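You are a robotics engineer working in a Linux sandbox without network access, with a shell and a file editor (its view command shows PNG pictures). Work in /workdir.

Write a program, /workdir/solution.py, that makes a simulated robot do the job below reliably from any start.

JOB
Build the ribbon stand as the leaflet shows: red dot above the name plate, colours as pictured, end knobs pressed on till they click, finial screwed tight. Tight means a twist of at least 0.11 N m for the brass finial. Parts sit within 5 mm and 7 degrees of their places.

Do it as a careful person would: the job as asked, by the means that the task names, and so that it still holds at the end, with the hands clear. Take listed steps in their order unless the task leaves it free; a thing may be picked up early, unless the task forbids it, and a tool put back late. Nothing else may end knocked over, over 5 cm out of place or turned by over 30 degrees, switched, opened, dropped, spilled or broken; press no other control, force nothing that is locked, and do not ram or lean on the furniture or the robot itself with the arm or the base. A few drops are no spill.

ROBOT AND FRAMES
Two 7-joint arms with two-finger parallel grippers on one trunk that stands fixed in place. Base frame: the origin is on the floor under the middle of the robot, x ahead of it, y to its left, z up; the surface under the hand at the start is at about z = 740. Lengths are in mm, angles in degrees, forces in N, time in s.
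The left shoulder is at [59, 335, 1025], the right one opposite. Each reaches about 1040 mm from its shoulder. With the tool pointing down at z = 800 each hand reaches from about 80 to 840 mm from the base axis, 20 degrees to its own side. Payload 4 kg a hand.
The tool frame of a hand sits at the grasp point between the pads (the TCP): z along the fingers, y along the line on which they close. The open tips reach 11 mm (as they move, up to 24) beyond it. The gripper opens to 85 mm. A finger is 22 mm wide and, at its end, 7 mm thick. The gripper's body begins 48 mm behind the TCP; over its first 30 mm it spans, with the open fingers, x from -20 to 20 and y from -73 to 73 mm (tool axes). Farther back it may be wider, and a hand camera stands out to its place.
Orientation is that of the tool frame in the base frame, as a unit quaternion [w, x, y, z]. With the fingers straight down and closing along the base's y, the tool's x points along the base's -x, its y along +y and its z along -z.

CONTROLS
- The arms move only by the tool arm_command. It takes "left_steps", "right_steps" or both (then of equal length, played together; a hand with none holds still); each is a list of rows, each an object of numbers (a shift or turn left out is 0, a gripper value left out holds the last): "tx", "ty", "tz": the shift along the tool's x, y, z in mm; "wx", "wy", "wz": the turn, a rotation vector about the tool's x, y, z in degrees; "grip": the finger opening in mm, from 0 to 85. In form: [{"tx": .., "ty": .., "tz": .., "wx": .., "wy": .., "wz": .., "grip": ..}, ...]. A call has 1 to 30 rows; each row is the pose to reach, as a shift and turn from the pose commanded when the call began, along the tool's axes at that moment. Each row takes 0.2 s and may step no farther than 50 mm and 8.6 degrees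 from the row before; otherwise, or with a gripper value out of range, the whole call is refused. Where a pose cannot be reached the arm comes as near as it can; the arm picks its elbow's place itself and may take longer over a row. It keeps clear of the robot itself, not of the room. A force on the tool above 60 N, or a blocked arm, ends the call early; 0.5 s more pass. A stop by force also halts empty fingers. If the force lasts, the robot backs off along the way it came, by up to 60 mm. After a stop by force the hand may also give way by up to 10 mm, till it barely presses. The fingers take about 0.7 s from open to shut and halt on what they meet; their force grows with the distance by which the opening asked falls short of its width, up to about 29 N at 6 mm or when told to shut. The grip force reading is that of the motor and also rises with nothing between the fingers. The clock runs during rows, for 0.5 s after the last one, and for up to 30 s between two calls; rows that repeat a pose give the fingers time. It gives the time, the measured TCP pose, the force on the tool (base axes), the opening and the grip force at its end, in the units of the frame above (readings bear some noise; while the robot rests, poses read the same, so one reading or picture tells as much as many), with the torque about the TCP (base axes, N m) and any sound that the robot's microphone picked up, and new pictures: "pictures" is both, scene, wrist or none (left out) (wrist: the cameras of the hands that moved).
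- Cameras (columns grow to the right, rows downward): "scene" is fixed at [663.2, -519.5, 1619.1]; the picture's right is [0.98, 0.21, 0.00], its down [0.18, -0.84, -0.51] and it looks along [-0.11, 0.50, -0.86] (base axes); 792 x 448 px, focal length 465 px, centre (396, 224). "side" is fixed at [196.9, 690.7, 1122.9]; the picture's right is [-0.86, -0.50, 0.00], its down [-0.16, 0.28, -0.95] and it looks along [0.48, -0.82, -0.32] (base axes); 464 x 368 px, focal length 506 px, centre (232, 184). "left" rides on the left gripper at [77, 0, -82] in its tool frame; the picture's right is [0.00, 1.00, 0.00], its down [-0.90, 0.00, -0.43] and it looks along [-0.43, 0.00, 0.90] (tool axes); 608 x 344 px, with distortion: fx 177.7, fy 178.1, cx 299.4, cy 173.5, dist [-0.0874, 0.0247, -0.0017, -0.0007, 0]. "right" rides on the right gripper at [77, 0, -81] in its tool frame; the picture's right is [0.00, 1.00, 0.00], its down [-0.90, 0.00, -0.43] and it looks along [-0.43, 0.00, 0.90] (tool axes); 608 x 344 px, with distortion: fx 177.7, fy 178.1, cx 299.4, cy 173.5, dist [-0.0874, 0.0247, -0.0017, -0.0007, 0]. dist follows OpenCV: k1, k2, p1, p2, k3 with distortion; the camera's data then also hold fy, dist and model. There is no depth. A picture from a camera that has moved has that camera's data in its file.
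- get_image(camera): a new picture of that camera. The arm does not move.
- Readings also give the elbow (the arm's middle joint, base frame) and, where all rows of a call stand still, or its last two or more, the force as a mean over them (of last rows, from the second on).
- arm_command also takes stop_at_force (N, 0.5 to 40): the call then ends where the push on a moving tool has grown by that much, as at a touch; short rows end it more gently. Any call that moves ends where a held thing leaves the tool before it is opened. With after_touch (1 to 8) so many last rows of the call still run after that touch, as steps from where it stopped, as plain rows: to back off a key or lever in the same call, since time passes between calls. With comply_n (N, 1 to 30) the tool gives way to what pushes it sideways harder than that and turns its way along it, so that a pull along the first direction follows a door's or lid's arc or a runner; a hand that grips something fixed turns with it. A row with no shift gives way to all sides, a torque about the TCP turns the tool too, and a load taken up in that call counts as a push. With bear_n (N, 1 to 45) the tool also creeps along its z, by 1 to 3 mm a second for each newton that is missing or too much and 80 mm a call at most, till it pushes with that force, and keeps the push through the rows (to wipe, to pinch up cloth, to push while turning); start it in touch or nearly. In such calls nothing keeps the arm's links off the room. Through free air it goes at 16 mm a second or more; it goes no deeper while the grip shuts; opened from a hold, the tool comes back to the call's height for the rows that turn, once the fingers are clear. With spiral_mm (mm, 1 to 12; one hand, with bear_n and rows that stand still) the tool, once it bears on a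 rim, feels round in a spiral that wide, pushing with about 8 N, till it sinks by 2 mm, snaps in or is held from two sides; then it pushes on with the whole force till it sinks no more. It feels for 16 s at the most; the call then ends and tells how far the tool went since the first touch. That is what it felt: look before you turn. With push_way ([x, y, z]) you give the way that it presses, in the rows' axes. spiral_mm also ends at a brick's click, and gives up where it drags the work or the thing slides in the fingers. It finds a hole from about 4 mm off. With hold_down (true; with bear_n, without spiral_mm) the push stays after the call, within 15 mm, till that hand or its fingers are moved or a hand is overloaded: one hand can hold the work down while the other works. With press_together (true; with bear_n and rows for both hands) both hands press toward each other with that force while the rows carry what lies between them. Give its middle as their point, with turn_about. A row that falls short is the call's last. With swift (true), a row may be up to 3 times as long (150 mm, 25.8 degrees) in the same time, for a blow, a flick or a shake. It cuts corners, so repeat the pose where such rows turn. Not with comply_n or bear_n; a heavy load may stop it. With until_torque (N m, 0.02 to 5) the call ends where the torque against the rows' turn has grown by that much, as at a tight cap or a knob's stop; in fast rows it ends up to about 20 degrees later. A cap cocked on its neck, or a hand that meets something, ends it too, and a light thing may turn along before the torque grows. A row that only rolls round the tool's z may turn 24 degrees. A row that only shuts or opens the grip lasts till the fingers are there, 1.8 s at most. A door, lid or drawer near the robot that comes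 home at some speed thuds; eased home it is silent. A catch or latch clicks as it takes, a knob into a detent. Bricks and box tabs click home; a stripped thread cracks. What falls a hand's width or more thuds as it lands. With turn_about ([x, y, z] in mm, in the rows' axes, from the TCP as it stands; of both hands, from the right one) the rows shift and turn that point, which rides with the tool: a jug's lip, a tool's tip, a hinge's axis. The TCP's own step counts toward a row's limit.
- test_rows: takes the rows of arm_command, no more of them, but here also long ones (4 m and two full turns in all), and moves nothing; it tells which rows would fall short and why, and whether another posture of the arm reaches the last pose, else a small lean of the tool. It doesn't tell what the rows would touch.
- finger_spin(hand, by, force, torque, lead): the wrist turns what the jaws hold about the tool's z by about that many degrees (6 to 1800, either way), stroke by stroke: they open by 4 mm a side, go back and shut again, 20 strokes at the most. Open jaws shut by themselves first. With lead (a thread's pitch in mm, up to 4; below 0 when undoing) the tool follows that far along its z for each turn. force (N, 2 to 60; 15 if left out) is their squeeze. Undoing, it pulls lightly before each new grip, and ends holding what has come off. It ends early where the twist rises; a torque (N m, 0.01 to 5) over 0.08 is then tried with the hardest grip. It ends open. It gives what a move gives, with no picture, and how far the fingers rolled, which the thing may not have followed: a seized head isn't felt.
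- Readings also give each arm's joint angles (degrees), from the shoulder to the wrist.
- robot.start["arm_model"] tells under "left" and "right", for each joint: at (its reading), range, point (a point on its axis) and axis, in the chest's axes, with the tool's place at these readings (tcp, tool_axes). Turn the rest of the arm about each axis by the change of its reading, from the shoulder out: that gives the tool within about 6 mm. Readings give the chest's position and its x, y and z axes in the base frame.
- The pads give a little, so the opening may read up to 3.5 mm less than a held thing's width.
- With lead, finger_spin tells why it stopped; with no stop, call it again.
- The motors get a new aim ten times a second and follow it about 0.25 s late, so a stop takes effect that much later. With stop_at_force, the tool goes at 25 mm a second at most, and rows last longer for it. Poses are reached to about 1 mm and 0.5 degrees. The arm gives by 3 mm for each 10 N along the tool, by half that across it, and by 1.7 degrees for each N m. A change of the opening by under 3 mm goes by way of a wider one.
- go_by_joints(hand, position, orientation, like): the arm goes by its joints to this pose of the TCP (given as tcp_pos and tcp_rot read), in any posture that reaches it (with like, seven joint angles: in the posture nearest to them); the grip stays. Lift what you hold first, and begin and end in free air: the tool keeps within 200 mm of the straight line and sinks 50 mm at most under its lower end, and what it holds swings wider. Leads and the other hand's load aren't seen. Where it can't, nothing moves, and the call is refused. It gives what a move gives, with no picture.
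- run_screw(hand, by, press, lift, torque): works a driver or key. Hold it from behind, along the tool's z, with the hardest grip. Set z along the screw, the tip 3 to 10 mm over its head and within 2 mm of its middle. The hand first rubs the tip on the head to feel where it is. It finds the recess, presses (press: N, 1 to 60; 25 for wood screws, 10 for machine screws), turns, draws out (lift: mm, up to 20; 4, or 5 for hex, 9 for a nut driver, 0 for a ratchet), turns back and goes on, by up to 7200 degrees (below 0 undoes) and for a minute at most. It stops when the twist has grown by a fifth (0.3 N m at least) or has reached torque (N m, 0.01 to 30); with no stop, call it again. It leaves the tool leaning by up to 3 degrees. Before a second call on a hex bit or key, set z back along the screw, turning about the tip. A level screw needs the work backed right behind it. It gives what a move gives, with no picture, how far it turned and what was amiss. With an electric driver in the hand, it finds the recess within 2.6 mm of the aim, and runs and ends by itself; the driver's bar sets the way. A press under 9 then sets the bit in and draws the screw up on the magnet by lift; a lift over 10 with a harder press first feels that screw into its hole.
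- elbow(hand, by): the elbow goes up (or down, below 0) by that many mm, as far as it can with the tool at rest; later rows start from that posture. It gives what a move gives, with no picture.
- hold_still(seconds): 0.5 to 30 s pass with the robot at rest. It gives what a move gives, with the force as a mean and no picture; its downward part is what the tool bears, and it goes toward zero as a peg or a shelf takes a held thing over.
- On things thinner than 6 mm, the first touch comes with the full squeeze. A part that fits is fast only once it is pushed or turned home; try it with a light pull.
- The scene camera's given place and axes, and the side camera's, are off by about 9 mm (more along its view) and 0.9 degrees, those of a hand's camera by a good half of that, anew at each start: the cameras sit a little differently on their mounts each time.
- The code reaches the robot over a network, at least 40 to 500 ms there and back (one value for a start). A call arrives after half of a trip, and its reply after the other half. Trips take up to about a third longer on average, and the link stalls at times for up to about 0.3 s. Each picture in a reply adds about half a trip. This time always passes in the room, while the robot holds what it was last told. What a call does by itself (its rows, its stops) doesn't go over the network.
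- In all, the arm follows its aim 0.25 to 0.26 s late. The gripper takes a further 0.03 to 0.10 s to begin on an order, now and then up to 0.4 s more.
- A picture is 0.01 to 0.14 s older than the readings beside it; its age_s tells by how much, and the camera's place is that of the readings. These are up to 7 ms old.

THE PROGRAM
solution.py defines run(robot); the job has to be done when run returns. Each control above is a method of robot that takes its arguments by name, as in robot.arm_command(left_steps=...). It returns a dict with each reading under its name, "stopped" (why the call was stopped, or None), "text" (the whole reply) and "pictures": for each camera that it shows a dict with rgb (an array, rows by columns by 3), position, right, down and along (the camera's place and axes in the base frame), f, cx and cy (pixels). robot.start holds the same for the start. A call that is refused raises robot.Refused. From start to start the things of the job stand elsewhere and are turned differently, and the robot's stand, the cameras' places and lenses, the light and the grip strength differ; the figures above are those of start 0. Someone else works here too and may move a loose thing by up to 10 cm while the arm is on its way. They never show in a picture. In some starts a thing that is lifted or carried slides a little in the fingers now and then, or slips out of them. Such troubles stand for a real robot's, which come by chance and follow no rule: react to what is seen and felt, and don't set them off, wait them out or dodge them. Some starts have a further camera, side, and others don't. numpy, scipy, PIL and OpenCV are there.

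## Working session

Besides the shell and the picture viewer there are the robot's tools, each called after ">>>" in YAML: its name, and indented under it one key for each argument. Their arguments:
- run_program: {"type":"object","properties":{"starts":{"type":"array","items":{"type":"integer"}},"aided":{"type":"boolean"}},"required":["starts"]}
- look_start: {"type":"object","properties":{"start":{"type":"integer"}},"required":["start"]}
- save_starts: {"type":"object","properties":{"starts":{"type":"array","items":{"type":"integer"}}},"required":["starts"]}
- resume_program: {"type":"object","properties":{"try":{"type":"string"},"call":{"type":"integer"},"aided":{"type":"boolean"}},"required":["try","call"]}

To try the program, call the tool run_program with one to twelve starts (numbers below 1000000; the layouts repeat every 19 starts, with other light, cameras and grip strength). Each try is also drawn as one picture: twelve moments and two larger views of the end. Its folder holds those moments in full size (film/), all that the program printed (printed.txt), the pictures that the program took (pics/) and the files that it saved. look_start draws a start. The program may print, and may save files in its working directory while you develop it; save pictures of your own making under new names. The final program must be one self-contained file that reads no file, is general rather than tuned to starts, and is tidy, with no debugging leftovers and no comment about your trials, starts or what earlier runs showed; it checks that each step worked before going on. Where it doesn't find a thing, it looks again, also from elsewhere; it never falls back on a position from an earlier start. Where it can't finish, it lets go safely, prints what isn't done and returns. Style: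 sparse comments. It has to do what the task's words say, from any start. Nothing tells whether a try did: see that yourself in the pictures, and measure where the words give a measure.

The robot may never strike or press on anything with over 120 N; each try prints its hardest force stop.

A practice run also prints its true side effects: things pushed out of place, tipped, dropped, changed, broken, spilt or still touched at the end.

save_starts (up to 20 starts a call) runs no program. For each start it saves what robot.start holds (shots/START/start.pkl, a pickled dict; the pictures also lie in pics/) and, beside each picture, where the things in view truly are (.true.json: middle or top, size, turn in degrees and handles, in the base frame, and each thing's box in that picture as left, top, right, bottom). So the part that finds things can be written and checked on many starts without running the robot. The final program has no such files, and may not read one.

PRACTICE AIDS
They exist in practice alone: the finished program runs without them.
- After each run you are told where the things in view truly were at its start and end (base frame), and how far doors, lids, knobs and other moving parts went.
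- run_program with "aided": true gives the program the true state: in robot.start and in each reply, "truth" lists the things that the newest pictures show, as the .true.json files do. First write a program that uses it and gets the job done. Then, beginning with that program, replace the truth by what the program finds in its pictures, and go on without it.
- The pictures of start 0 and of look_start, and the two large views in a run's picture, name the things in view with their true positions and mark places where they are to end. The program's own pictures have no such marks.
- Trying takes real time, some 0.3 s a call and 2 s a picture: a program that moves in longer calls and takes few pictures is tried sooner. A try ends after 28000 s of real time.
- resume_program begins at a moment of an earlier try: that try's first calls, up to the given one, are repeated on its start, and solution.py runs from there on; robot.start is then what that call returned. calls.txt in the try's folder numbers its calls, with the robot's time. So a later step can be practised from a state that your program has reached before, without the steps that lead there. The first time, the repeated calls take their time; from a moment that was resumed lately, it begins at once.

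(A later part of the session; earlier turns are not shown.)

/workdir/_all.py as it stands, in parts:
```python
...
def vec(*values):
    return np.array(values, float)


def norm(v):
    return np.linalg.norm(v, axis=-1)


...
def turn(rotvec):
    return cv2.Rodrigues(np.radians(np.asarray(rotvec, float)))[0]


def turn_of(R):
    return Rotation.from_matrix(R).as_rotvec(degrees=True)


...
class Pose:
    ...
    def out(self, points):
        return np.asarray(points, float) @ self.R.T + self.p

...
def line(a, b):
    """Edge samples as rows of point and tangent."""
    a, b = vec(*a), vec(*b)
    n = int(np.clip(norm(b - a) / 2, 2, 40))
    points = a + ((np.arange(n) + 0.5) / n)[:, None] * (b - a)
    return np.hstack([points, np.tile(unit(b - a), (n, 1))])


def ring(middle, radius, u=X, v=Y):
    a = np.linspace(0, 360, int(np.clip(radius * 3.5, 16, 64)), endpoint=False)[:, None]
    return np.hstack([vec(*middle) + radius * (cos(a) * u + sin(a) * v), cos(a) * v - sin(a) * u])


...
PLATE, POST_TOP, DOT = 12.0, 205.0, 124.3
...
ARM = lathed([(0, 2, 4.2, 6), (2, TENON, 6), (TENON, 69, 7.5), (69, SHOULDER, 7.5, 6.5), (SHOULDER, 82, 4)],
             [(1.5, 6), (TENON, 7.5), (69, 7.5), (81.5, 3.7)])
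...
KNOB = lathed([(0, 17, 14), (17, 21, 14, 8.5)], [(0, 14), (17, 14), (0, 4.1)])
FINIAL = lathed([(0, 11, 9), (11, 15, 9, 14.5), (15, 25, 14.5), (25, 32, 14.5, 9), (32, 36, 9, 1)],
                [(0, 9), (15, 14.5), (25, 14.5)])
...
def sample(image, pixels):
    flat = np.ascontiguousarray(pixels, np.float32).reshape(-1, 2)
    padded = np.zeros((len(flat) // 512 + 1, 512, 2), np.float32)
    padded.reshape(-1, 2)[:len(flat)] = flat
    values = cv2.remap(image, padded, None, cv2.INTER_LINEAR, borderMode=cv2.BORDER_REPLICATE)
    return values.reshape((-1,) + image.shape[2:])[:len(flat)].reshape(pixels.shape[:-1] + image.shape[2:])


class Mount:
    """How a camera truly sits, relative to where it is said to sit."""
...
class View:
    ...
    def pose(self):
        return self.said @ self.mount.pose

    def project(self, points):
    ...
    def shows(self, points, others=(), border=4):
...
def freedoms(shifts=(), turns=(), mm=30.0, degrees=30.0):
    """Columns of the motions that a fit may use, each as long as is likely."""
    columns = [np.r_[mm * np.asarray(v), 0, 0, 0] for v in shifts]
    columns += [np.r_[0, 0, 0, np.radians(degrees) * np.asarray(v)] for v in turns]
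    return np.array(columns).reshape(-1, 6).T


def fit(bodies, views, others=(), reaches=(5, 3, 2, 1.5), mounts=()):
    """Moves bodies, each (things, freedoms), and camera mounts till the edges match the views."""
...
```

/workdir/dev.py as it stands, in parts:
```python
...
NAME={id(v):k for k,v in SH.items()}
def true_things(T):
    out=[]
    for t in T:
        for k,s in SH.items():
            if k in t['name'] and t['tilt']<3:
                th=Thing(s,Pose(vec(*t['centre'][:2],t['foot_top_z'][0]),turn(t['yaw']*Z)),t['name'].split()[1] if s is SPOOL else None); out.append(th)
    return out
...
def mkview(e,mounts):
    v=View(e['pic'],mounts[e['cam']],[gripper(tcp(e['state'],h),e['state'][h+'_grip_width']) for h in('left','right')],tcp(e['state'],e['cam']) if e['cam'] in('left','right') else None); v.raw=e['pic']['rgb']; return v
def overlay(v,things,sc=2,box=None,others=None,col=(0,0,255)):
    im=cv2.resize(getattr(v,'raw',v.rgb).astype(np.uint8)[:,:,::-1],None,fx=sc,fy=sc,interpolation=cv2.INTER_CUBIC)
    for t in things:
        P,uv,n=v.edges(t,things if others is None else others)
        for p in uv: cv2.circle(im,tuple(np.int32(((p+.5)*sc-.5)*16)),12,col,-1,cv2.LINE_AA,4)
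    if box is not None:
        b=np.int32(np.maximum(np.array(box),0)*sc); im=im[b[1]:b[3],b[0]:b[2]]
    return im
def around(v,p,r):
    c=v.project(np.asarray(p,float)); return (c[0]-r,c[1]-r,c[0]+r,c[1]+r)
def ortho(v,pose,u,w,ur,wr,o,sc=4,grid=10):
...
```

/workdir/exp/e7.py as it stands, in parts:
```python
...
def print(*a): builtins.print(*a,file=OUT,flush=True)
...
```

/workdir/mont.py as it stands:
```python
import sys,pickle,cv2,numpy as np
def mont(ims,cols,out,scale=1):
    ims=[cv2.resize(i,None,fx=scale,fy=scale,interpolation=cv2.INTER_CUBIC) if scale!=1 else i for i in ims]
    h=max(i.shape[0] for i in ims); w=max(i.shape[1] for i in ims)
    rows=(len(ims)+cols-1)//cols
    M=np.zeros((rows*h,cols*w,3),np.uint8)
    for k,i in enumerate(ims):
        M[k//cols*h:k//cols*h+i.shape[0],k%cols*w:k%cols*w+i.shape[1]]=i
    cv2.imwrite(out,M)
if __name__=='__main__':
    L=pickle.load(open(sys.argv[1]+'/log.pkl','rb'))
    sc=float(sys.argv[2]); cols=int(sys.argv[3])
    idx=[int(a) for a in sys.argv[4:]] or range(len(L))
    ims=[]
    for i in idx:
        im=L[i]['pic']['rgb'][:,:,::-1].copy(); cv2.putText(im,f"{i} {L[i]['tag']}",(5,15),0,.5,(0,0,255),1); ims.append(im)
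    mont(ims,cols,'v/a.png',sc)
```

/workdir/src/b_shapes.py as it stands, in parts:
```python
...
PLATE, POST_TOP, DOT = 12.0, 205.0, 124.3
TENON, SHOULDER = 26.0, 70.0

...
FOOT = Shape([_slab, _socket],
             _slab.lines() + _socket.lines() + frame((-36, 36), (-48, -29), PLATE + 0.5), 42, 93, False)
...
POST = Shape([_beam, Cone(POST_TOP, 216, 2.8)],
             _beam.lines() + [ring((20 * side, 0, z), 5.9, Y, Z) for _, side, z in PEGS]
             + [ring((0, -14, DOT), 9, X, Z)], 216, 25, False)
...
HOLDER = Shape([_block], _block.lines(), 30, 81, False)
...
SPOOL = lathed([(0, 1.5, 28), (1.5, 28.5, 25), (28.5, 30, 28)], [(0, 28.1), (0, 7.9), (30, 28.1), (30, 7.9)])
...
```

View /workdir/v/a.png

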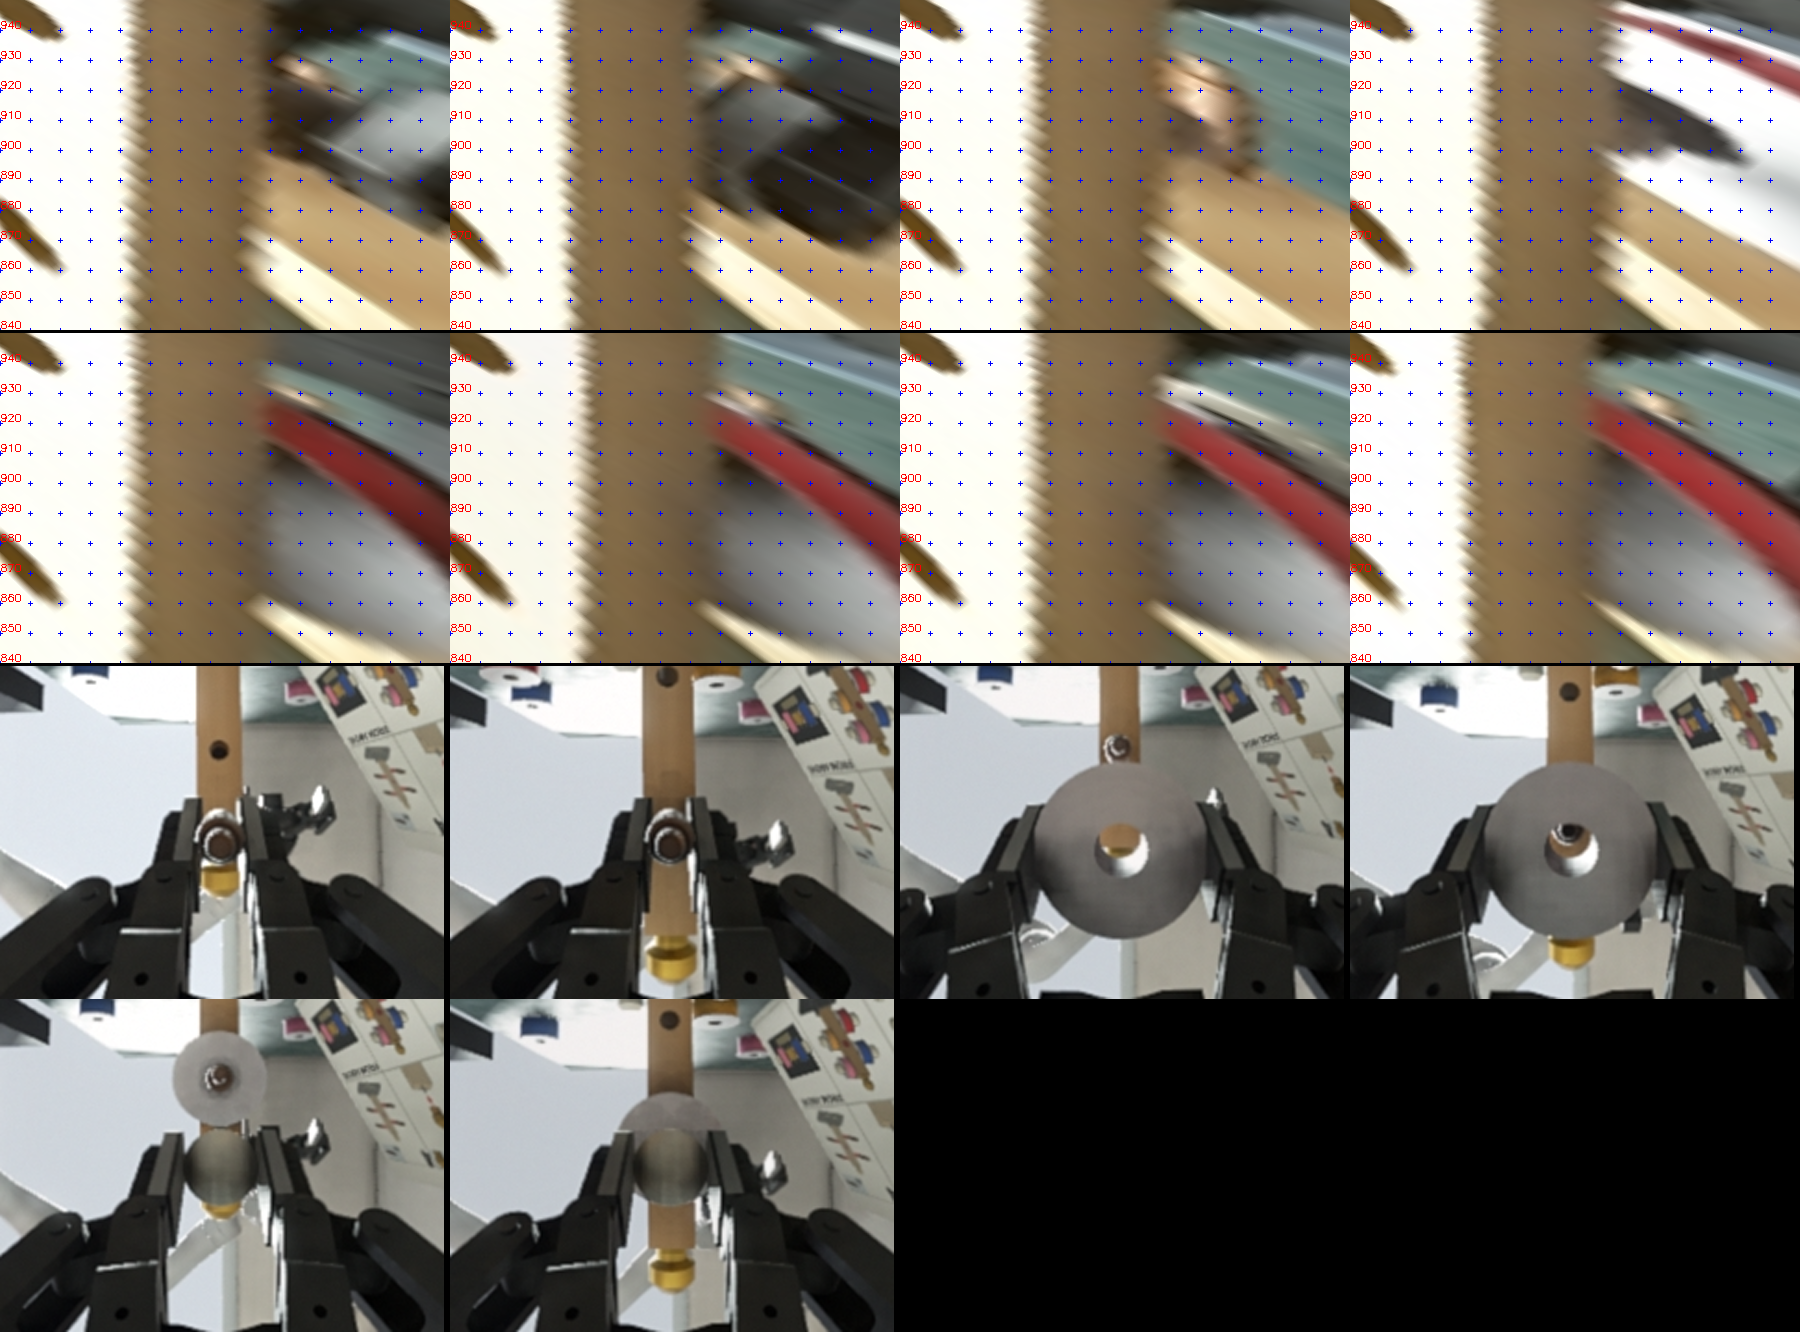

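```bash
cd /workdir && rm -f v/a.png && cat > t.py <<'E'
from dev import *
C={}
for d in ['002_start0','004_start9','005_start9','006_start9','008_start9','003_start13']:
    try: L=pickle.load(open('runs/'+d+'/log.pkl','rb'))
    except Exception as e: continue
    mounts={c:Mount() for c in('left','right','scene','side')}
    for i,e in enumerate(L):
        if e['cam'] not in('left','right') or not e['truth']: continue
        v=mkview(e,mounts); T=true_things(e['truth'])
        for t in T:
            if t.shape in(ARM,KNOB,FINIAL) and v.shows(t.pose.out([(0,0,t.shape.length*.33),(0,0,t.shape.length)]),[o for o in T if o is not t]).all():
                r=t.middle-v.pose.p
                C.setdefault(NAME[id(t.shape)],[]).append((norm(r)**2/norm(r[:2]),d,i,v,t))
ims=[]
for k in C:
  for s,d,i,v,t in sorted(C[k],key=lambda c:c[0])[:6 if k=='spool arm' else 3]:
    r=t.middle-v.pose.p; print(k,round(s),d,i,r)
    ims.append(np.vstack([overlay(v,x,6,around(v,t.middle,36 if t.shape is ARM else 26)) for x in([],[t])]))
mont(ims,6,'v/a.png',.75)
E
python3 t.py
```

```text
spool arm 143 006_start9 6 [  1.1 142.3  -5.5]
spool arm 209 006_start9 8 [  69.04   65.31 -104.21]
spool arm 209 006_start9 4 [  70.77   65.73 -104.38]
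spool arm 219 006_start9 8 [   0.04   76.31 -104.21]
spool arm 219 006_start9 4 [   1.77   76.73 -104.38]
spool arm 224 002_start0 15 [ 132.86   -2.36 -109.75]
finial 154 005_start9 0 [   0.3 -153.7   -0.3]
finial 155 005_start9 1 [   0.39 -153.6   -16.4 ]
finial 157 005_start9 3 [   0.29 -153.6   -22.4 ]
knob 143 006_start9 13 [  1.03 142.98   2.01]
knob 187 002_start0 9 [ 78.01  -0.17 -92.34]
knob 196 006_start9 12 [  0.67  77.39 -95.71]
```

View /workdir/v/a.png

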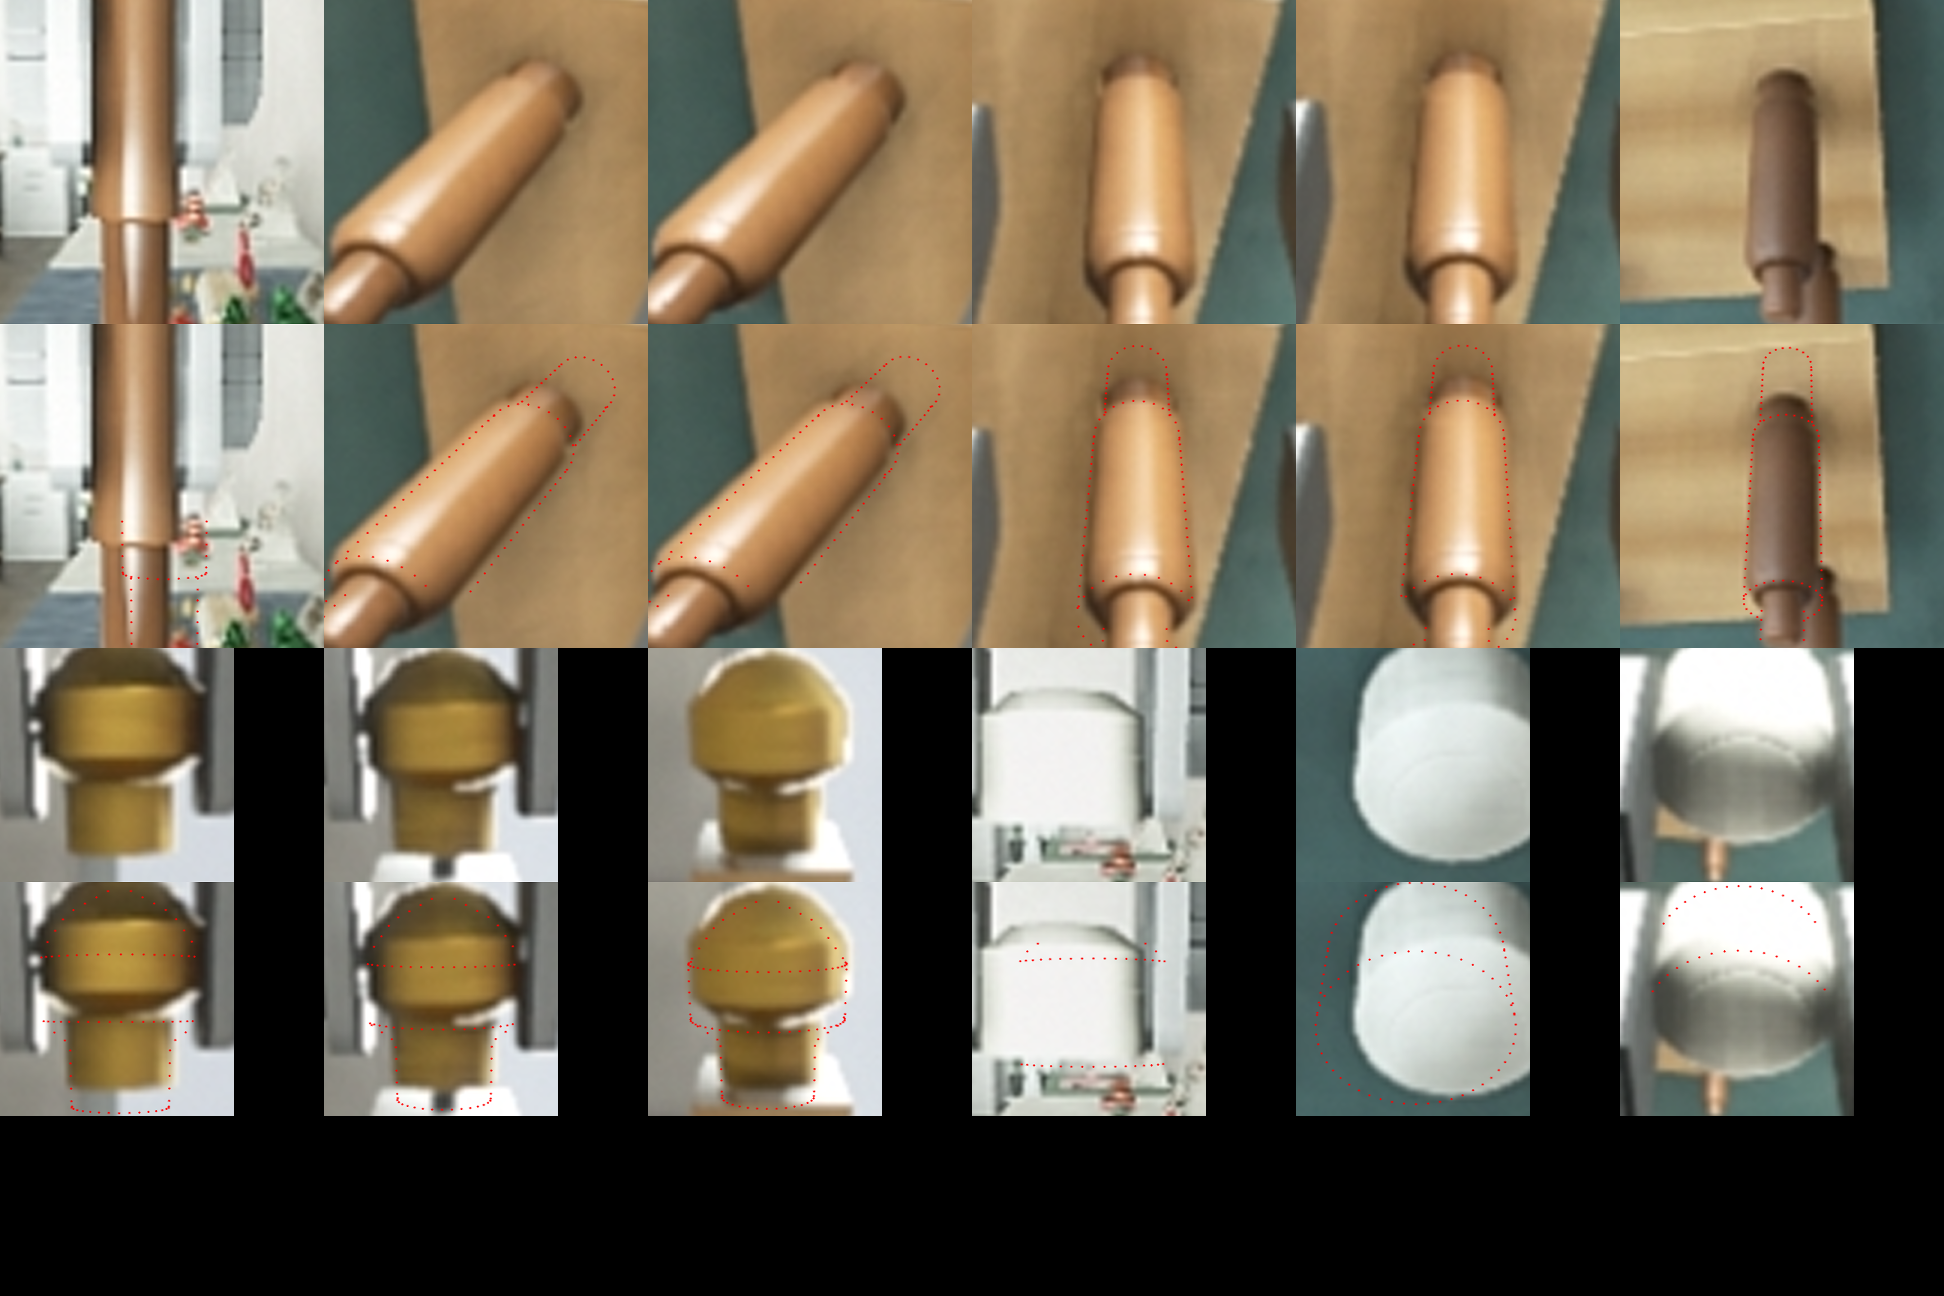

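```bash
cd /workdir && rm -f v/a.png && sed -i 's/TENON, SHOULDER = 26.0, 70.0/TENON, SHOULDER = 30.0, 70.0/' src/b_shapes.py && cat >> dev.py <<'E'
SETS=sorted(glob.glob('/workdir/runs/007_*')+glob.glob('/workdir/runs/009_*'))
def dataset(d):
    L=pickle.load(open(d+'/log.pkl','rb'))
    mounts={c:Mount() for c in('left','right')}
    T={}
    for e in L:
        for t in e['truth'] or []: T[t['name'],round(t['centre'][0]/1),round(t['centre'][1]/1)]=t
    V=[mkview(e,mounts) for e in L if e['tag']=='survey']
    return V,true_things(T.values()),mounts,[t for t in T.values() if 'leaf' in t['name']]
E
cat > t.py <<'E'
from dev import *
P={}
W=420
for d in SETS:
    V,T,mounts,lf=dataset(d)
    fit([([t],freedoms((X,Y),(),.5)) for t in T if t.shape in(SPOOL,KNOB,HOLDER,POST)],V,T,(6,3,2),list(mounts.values()))
    print(d[-2:],[(m.pose.p.round(1).tolist(),round(norm(turn_of(m.pose.R)),1)) for m in mounts.values()])
    g=np.stack(np.meshgrid(np.arange(380,620,20.),np.arange(-500,500,20.),[740.]),-1).reshape(-1,3)
    for v in V:
        c=sample(v.rgb,v.project(g[v.shows(g,T)])); l=np.log(c+6); m=np.median(l,0)
        P.setdefault('table',[]).append(l-m)
        for t in T:
            q=t.pose.out(np.random.rand(20,1)*vec(0,0,t.shape.length*.5)+vec(0,0,t.shape.length*.35))
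            if t.shape is SPOOL: q=t.pose.out(ring((0,0,30),18)[::3,:3])
            if t.shape is FOOT: q=t.pose.out(np.vstack([line((-60,40,12),(60,40,12)),line((-60,40,12),(-60,-40,12)),line((60,40,12),(60,-40,12))])[:,:3])
            if t.shape is HOLDER: q=t.pose.out(ring((0,0,30),25)[::3,:3])
            q=q[v.shows(q,[o for o in T if o is not t])]
            P.setdefault(NAME[id(t.shape)],[]).append(np.log(sample(v.rgb,v.project(q))+6)-m)
ims=[]
for row in(0,1):
  for k,l in P.items():
    l=np.vstack(l); a=l[:,0]-l[:,1]; b=l[:,2]-l[:,1] if row==0 else l[:,1]
    H=np.histogram2d(b,a,(110,110),((-1.6,.6) if row==0 else (-2.2,2.2),(-.3,1.35)))[0][::-1]
    im=cv2.applyColorMap(np.uint8(255*np.log1p(H)/np.log1p(H.max())),cv2.COLORMAP_INFERNO); im=cv2.resize(im,None,fx=2,fy=2,interpolation=0)
    for x in(0,.5,1): cv2.line(im,(int((x+.3)/1.65*220),0),(int((x+.3)/1.65*220),220),(90,90,90))
    for y in((60,110,160) if row==0 else (60,110,160)): cv2.line(im,(0,y),(220,y),(90,90,90))
    cv2.putText(im,k,(3,14),0,.5,(255,255,255)); ims.append(im)
mont(ims,8,'v/a.png')
E
time python3 t.py
```

```text
12 [([0.6, -1.8, -7.8], np.float64(0.5)), ([1.6, -0.1, 0.5], np.float64(0.5))]
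20 [([0.7, -0.1, -1.5], np.float64(0.3)), ([-2.8, -0.3, 4.5], np.float64(0.7))]
21 [([1.7, 4.5, 9.1], np.float64(0.7)), ([1.7, 0.9, -10.0], np.float64(0.4))]
22 [([2.6, 1.3, 7.1], np.float64(0.4)), ([-2.0, 0.8, 5.6], np.float64(0.4))]
24 [([-3.2, 4.4, 4.3], np.float64(0.4)), ([4.3, -1.2, 0.6], np.float64(0.4))]
27 [([6.5, -2.1, 2.9], np.float64(0.4)), ([4.9, -3.2, 9.5], np.float64(0.5))]
38 [([-0.5, 3.6, -0.1], np.float64(0.3)), ([4.1, -1.1, 0.4], np.float64(0.3))]
42 [([-4.6, 2.7, -0.6], np.float64(1.1)), ([4.7, -2.3, 0.0], np.float64(1.0))]
44 [([-3.6, -1.2, 14.1], np.float64(0.6)), ([5.0, -1.3, -1.1], np.float64(0.3))]
45 [([-0.4, -4.7, -4.6], np.float64(0.7)), ([-2.1, 0.2, -7.4], np.float64(0.5))]
47 [([6.1, 2.7, -13.2], np.float64(0.4)), ([-1.4, -4.4, -11.4], np.float64(0.6))]
48 [([3.4, -3.0, 2.3], np.float64(0.4)), ([3.8, -1.3, 0.7], np.float64(0.9))]
49 [([-1.0, -2.2, 3.1], np.float64(0.5)), ([7.0, -0.4, -4.0], np.float64(0.5))]
51 [([-0.6, 4.5, -0.6], np.float64(0.2)), ([-3.0, -3.6, -6.4], np.float64(0.7))]
52 [([3.1, 8.5, 4.4], np.float64(0.5)), ([3.1, -3.4, 7.0], np.float64(0.4))]
53 [([2.3, 1.0, -8.4], np.float64(0.3)), ([3.9, -2.3, 13.1], np.float64(0.4))]
54 [([-1.3, 0.3, -2.5], np.float64(0.4)), ([-3.0, -1.5, -9.6], np.float64(0.9))]
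55 [([-2.0, 3.3, 12.7], np.float64(0.4)), ([-5.7, 1.3, -1.3], np.float64(0.6))]
real	0m15.044s
user	0m20.844s
sys	0m0.095s
```

View /workdir/v/a.png

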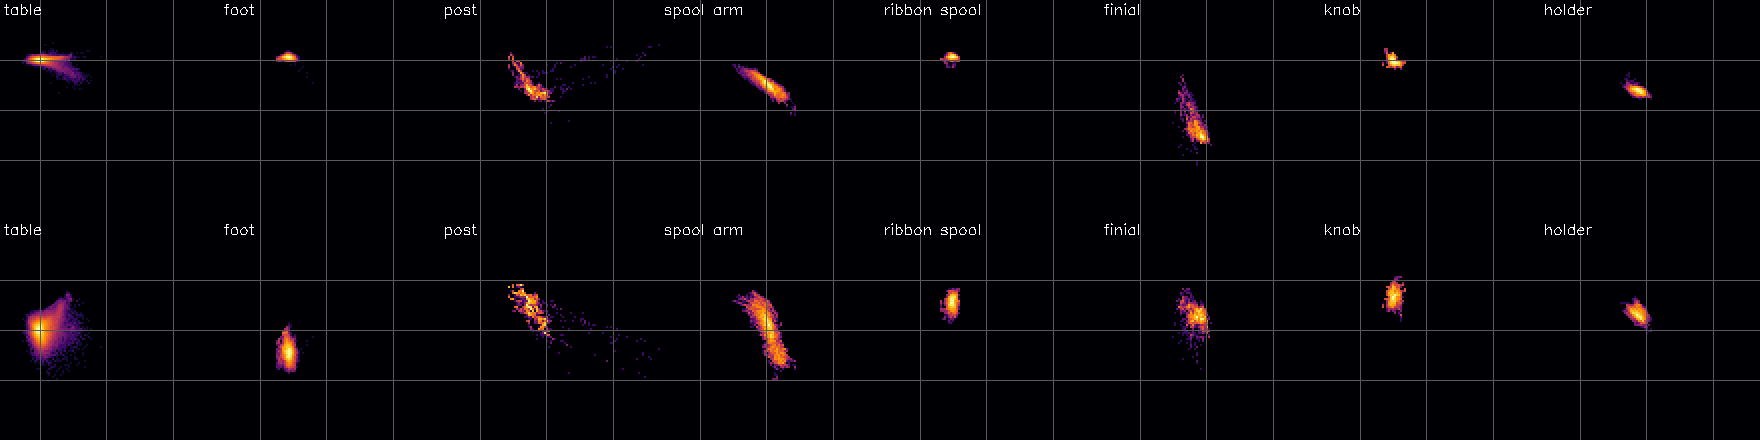

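```bash
cd /workdir && rm -f v/a.png
cat > t.py <<'E'
from dev import *
P={}
ims=[]
for d in SETS:
    V,T,mounts,lf=dataset(d)
    fit([([t],freedoms((X,Y),(),.5)) for t in T if t.shape in(SPOOL,KNOB,HOLDER,POST)],V,T,(6,3,2),list(mounts.values()))
    g=np.stack(np.meshgrid(np.arange(380,620,20.),np.arange(-500,500,20.),[740.]),-1).reshape(-1,3)
    for v in V:
        c=sample(v.rgb,v.project(g[v.shows(g,T)])); l=np.log(c+6); m=np.median(l,0)
        for t in T:
            if t.shape is SPOOL: q=ring((0,0,13),26.5)[:,:3]; k=t.colour
            elif t.shape is FOOT: q=line((-30,-38,14),(30,-38,14))[:,:3]; k='plate'
            elif t.shape is POST: q=ring((0,-15,DOT),4,X,Z)[:,:3]; k='dot'
            else: continue
            q=t.pose.out(q); q=q[v.shows(q,T)&v.shows(q+6*Z,T)]
            P.setdefault(k,[]).append(np.log(sample(v.rgb,v.project(q))+6)-m)
    if lf and len(ims)<4 and d[-2:] in('20','48'):
        pose=Pose(vec(*lf[0]['centre'][:2],740),turn(lf[0]['yaw']*Z))
        for v,s in((V[0],-210),(V[5],210)): ims.append(ortho(v,pose,Y,Z,(-140,140),(-20,290),vec(s,0,0),1.6,20))
for k,l in P.items():
    l=np.vstack(l); f=np.c_[l[:,0]-l[:,1],l[:,2]-l[:,1],l[:,1]]; print(k,*np.percentile(f,(10,50,90),axis=0).T)
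mont(ims,4,'v/a.png')
E
python3 t.py
```

```text
plate [0.25 0.27 0.3 ] [-0.2  -0.17 -0.14] [-0.13  0.14  0.45]
dot [0.43 0.91 1.35] [-0.18 -0.06  0.17] [-0.67 -0.09  0.39]
red [0.36 0.86 1.9 ] [0.03 0.08 0.37] [-1.87 -0.75  0.05]
gold [0.29 0.42 0.53] [-0.79 -0.36 -0.09] [-0.53 -0.27  0.25]
blue [-0.44 -0.01  0.16] [0.13 0.37 0.64] [-0.97 -0.44  0.14]
pink [0.32 0.53 0.71] [0.07 0.13 0.2 ] [-0.56 -0.29  0.27]
```

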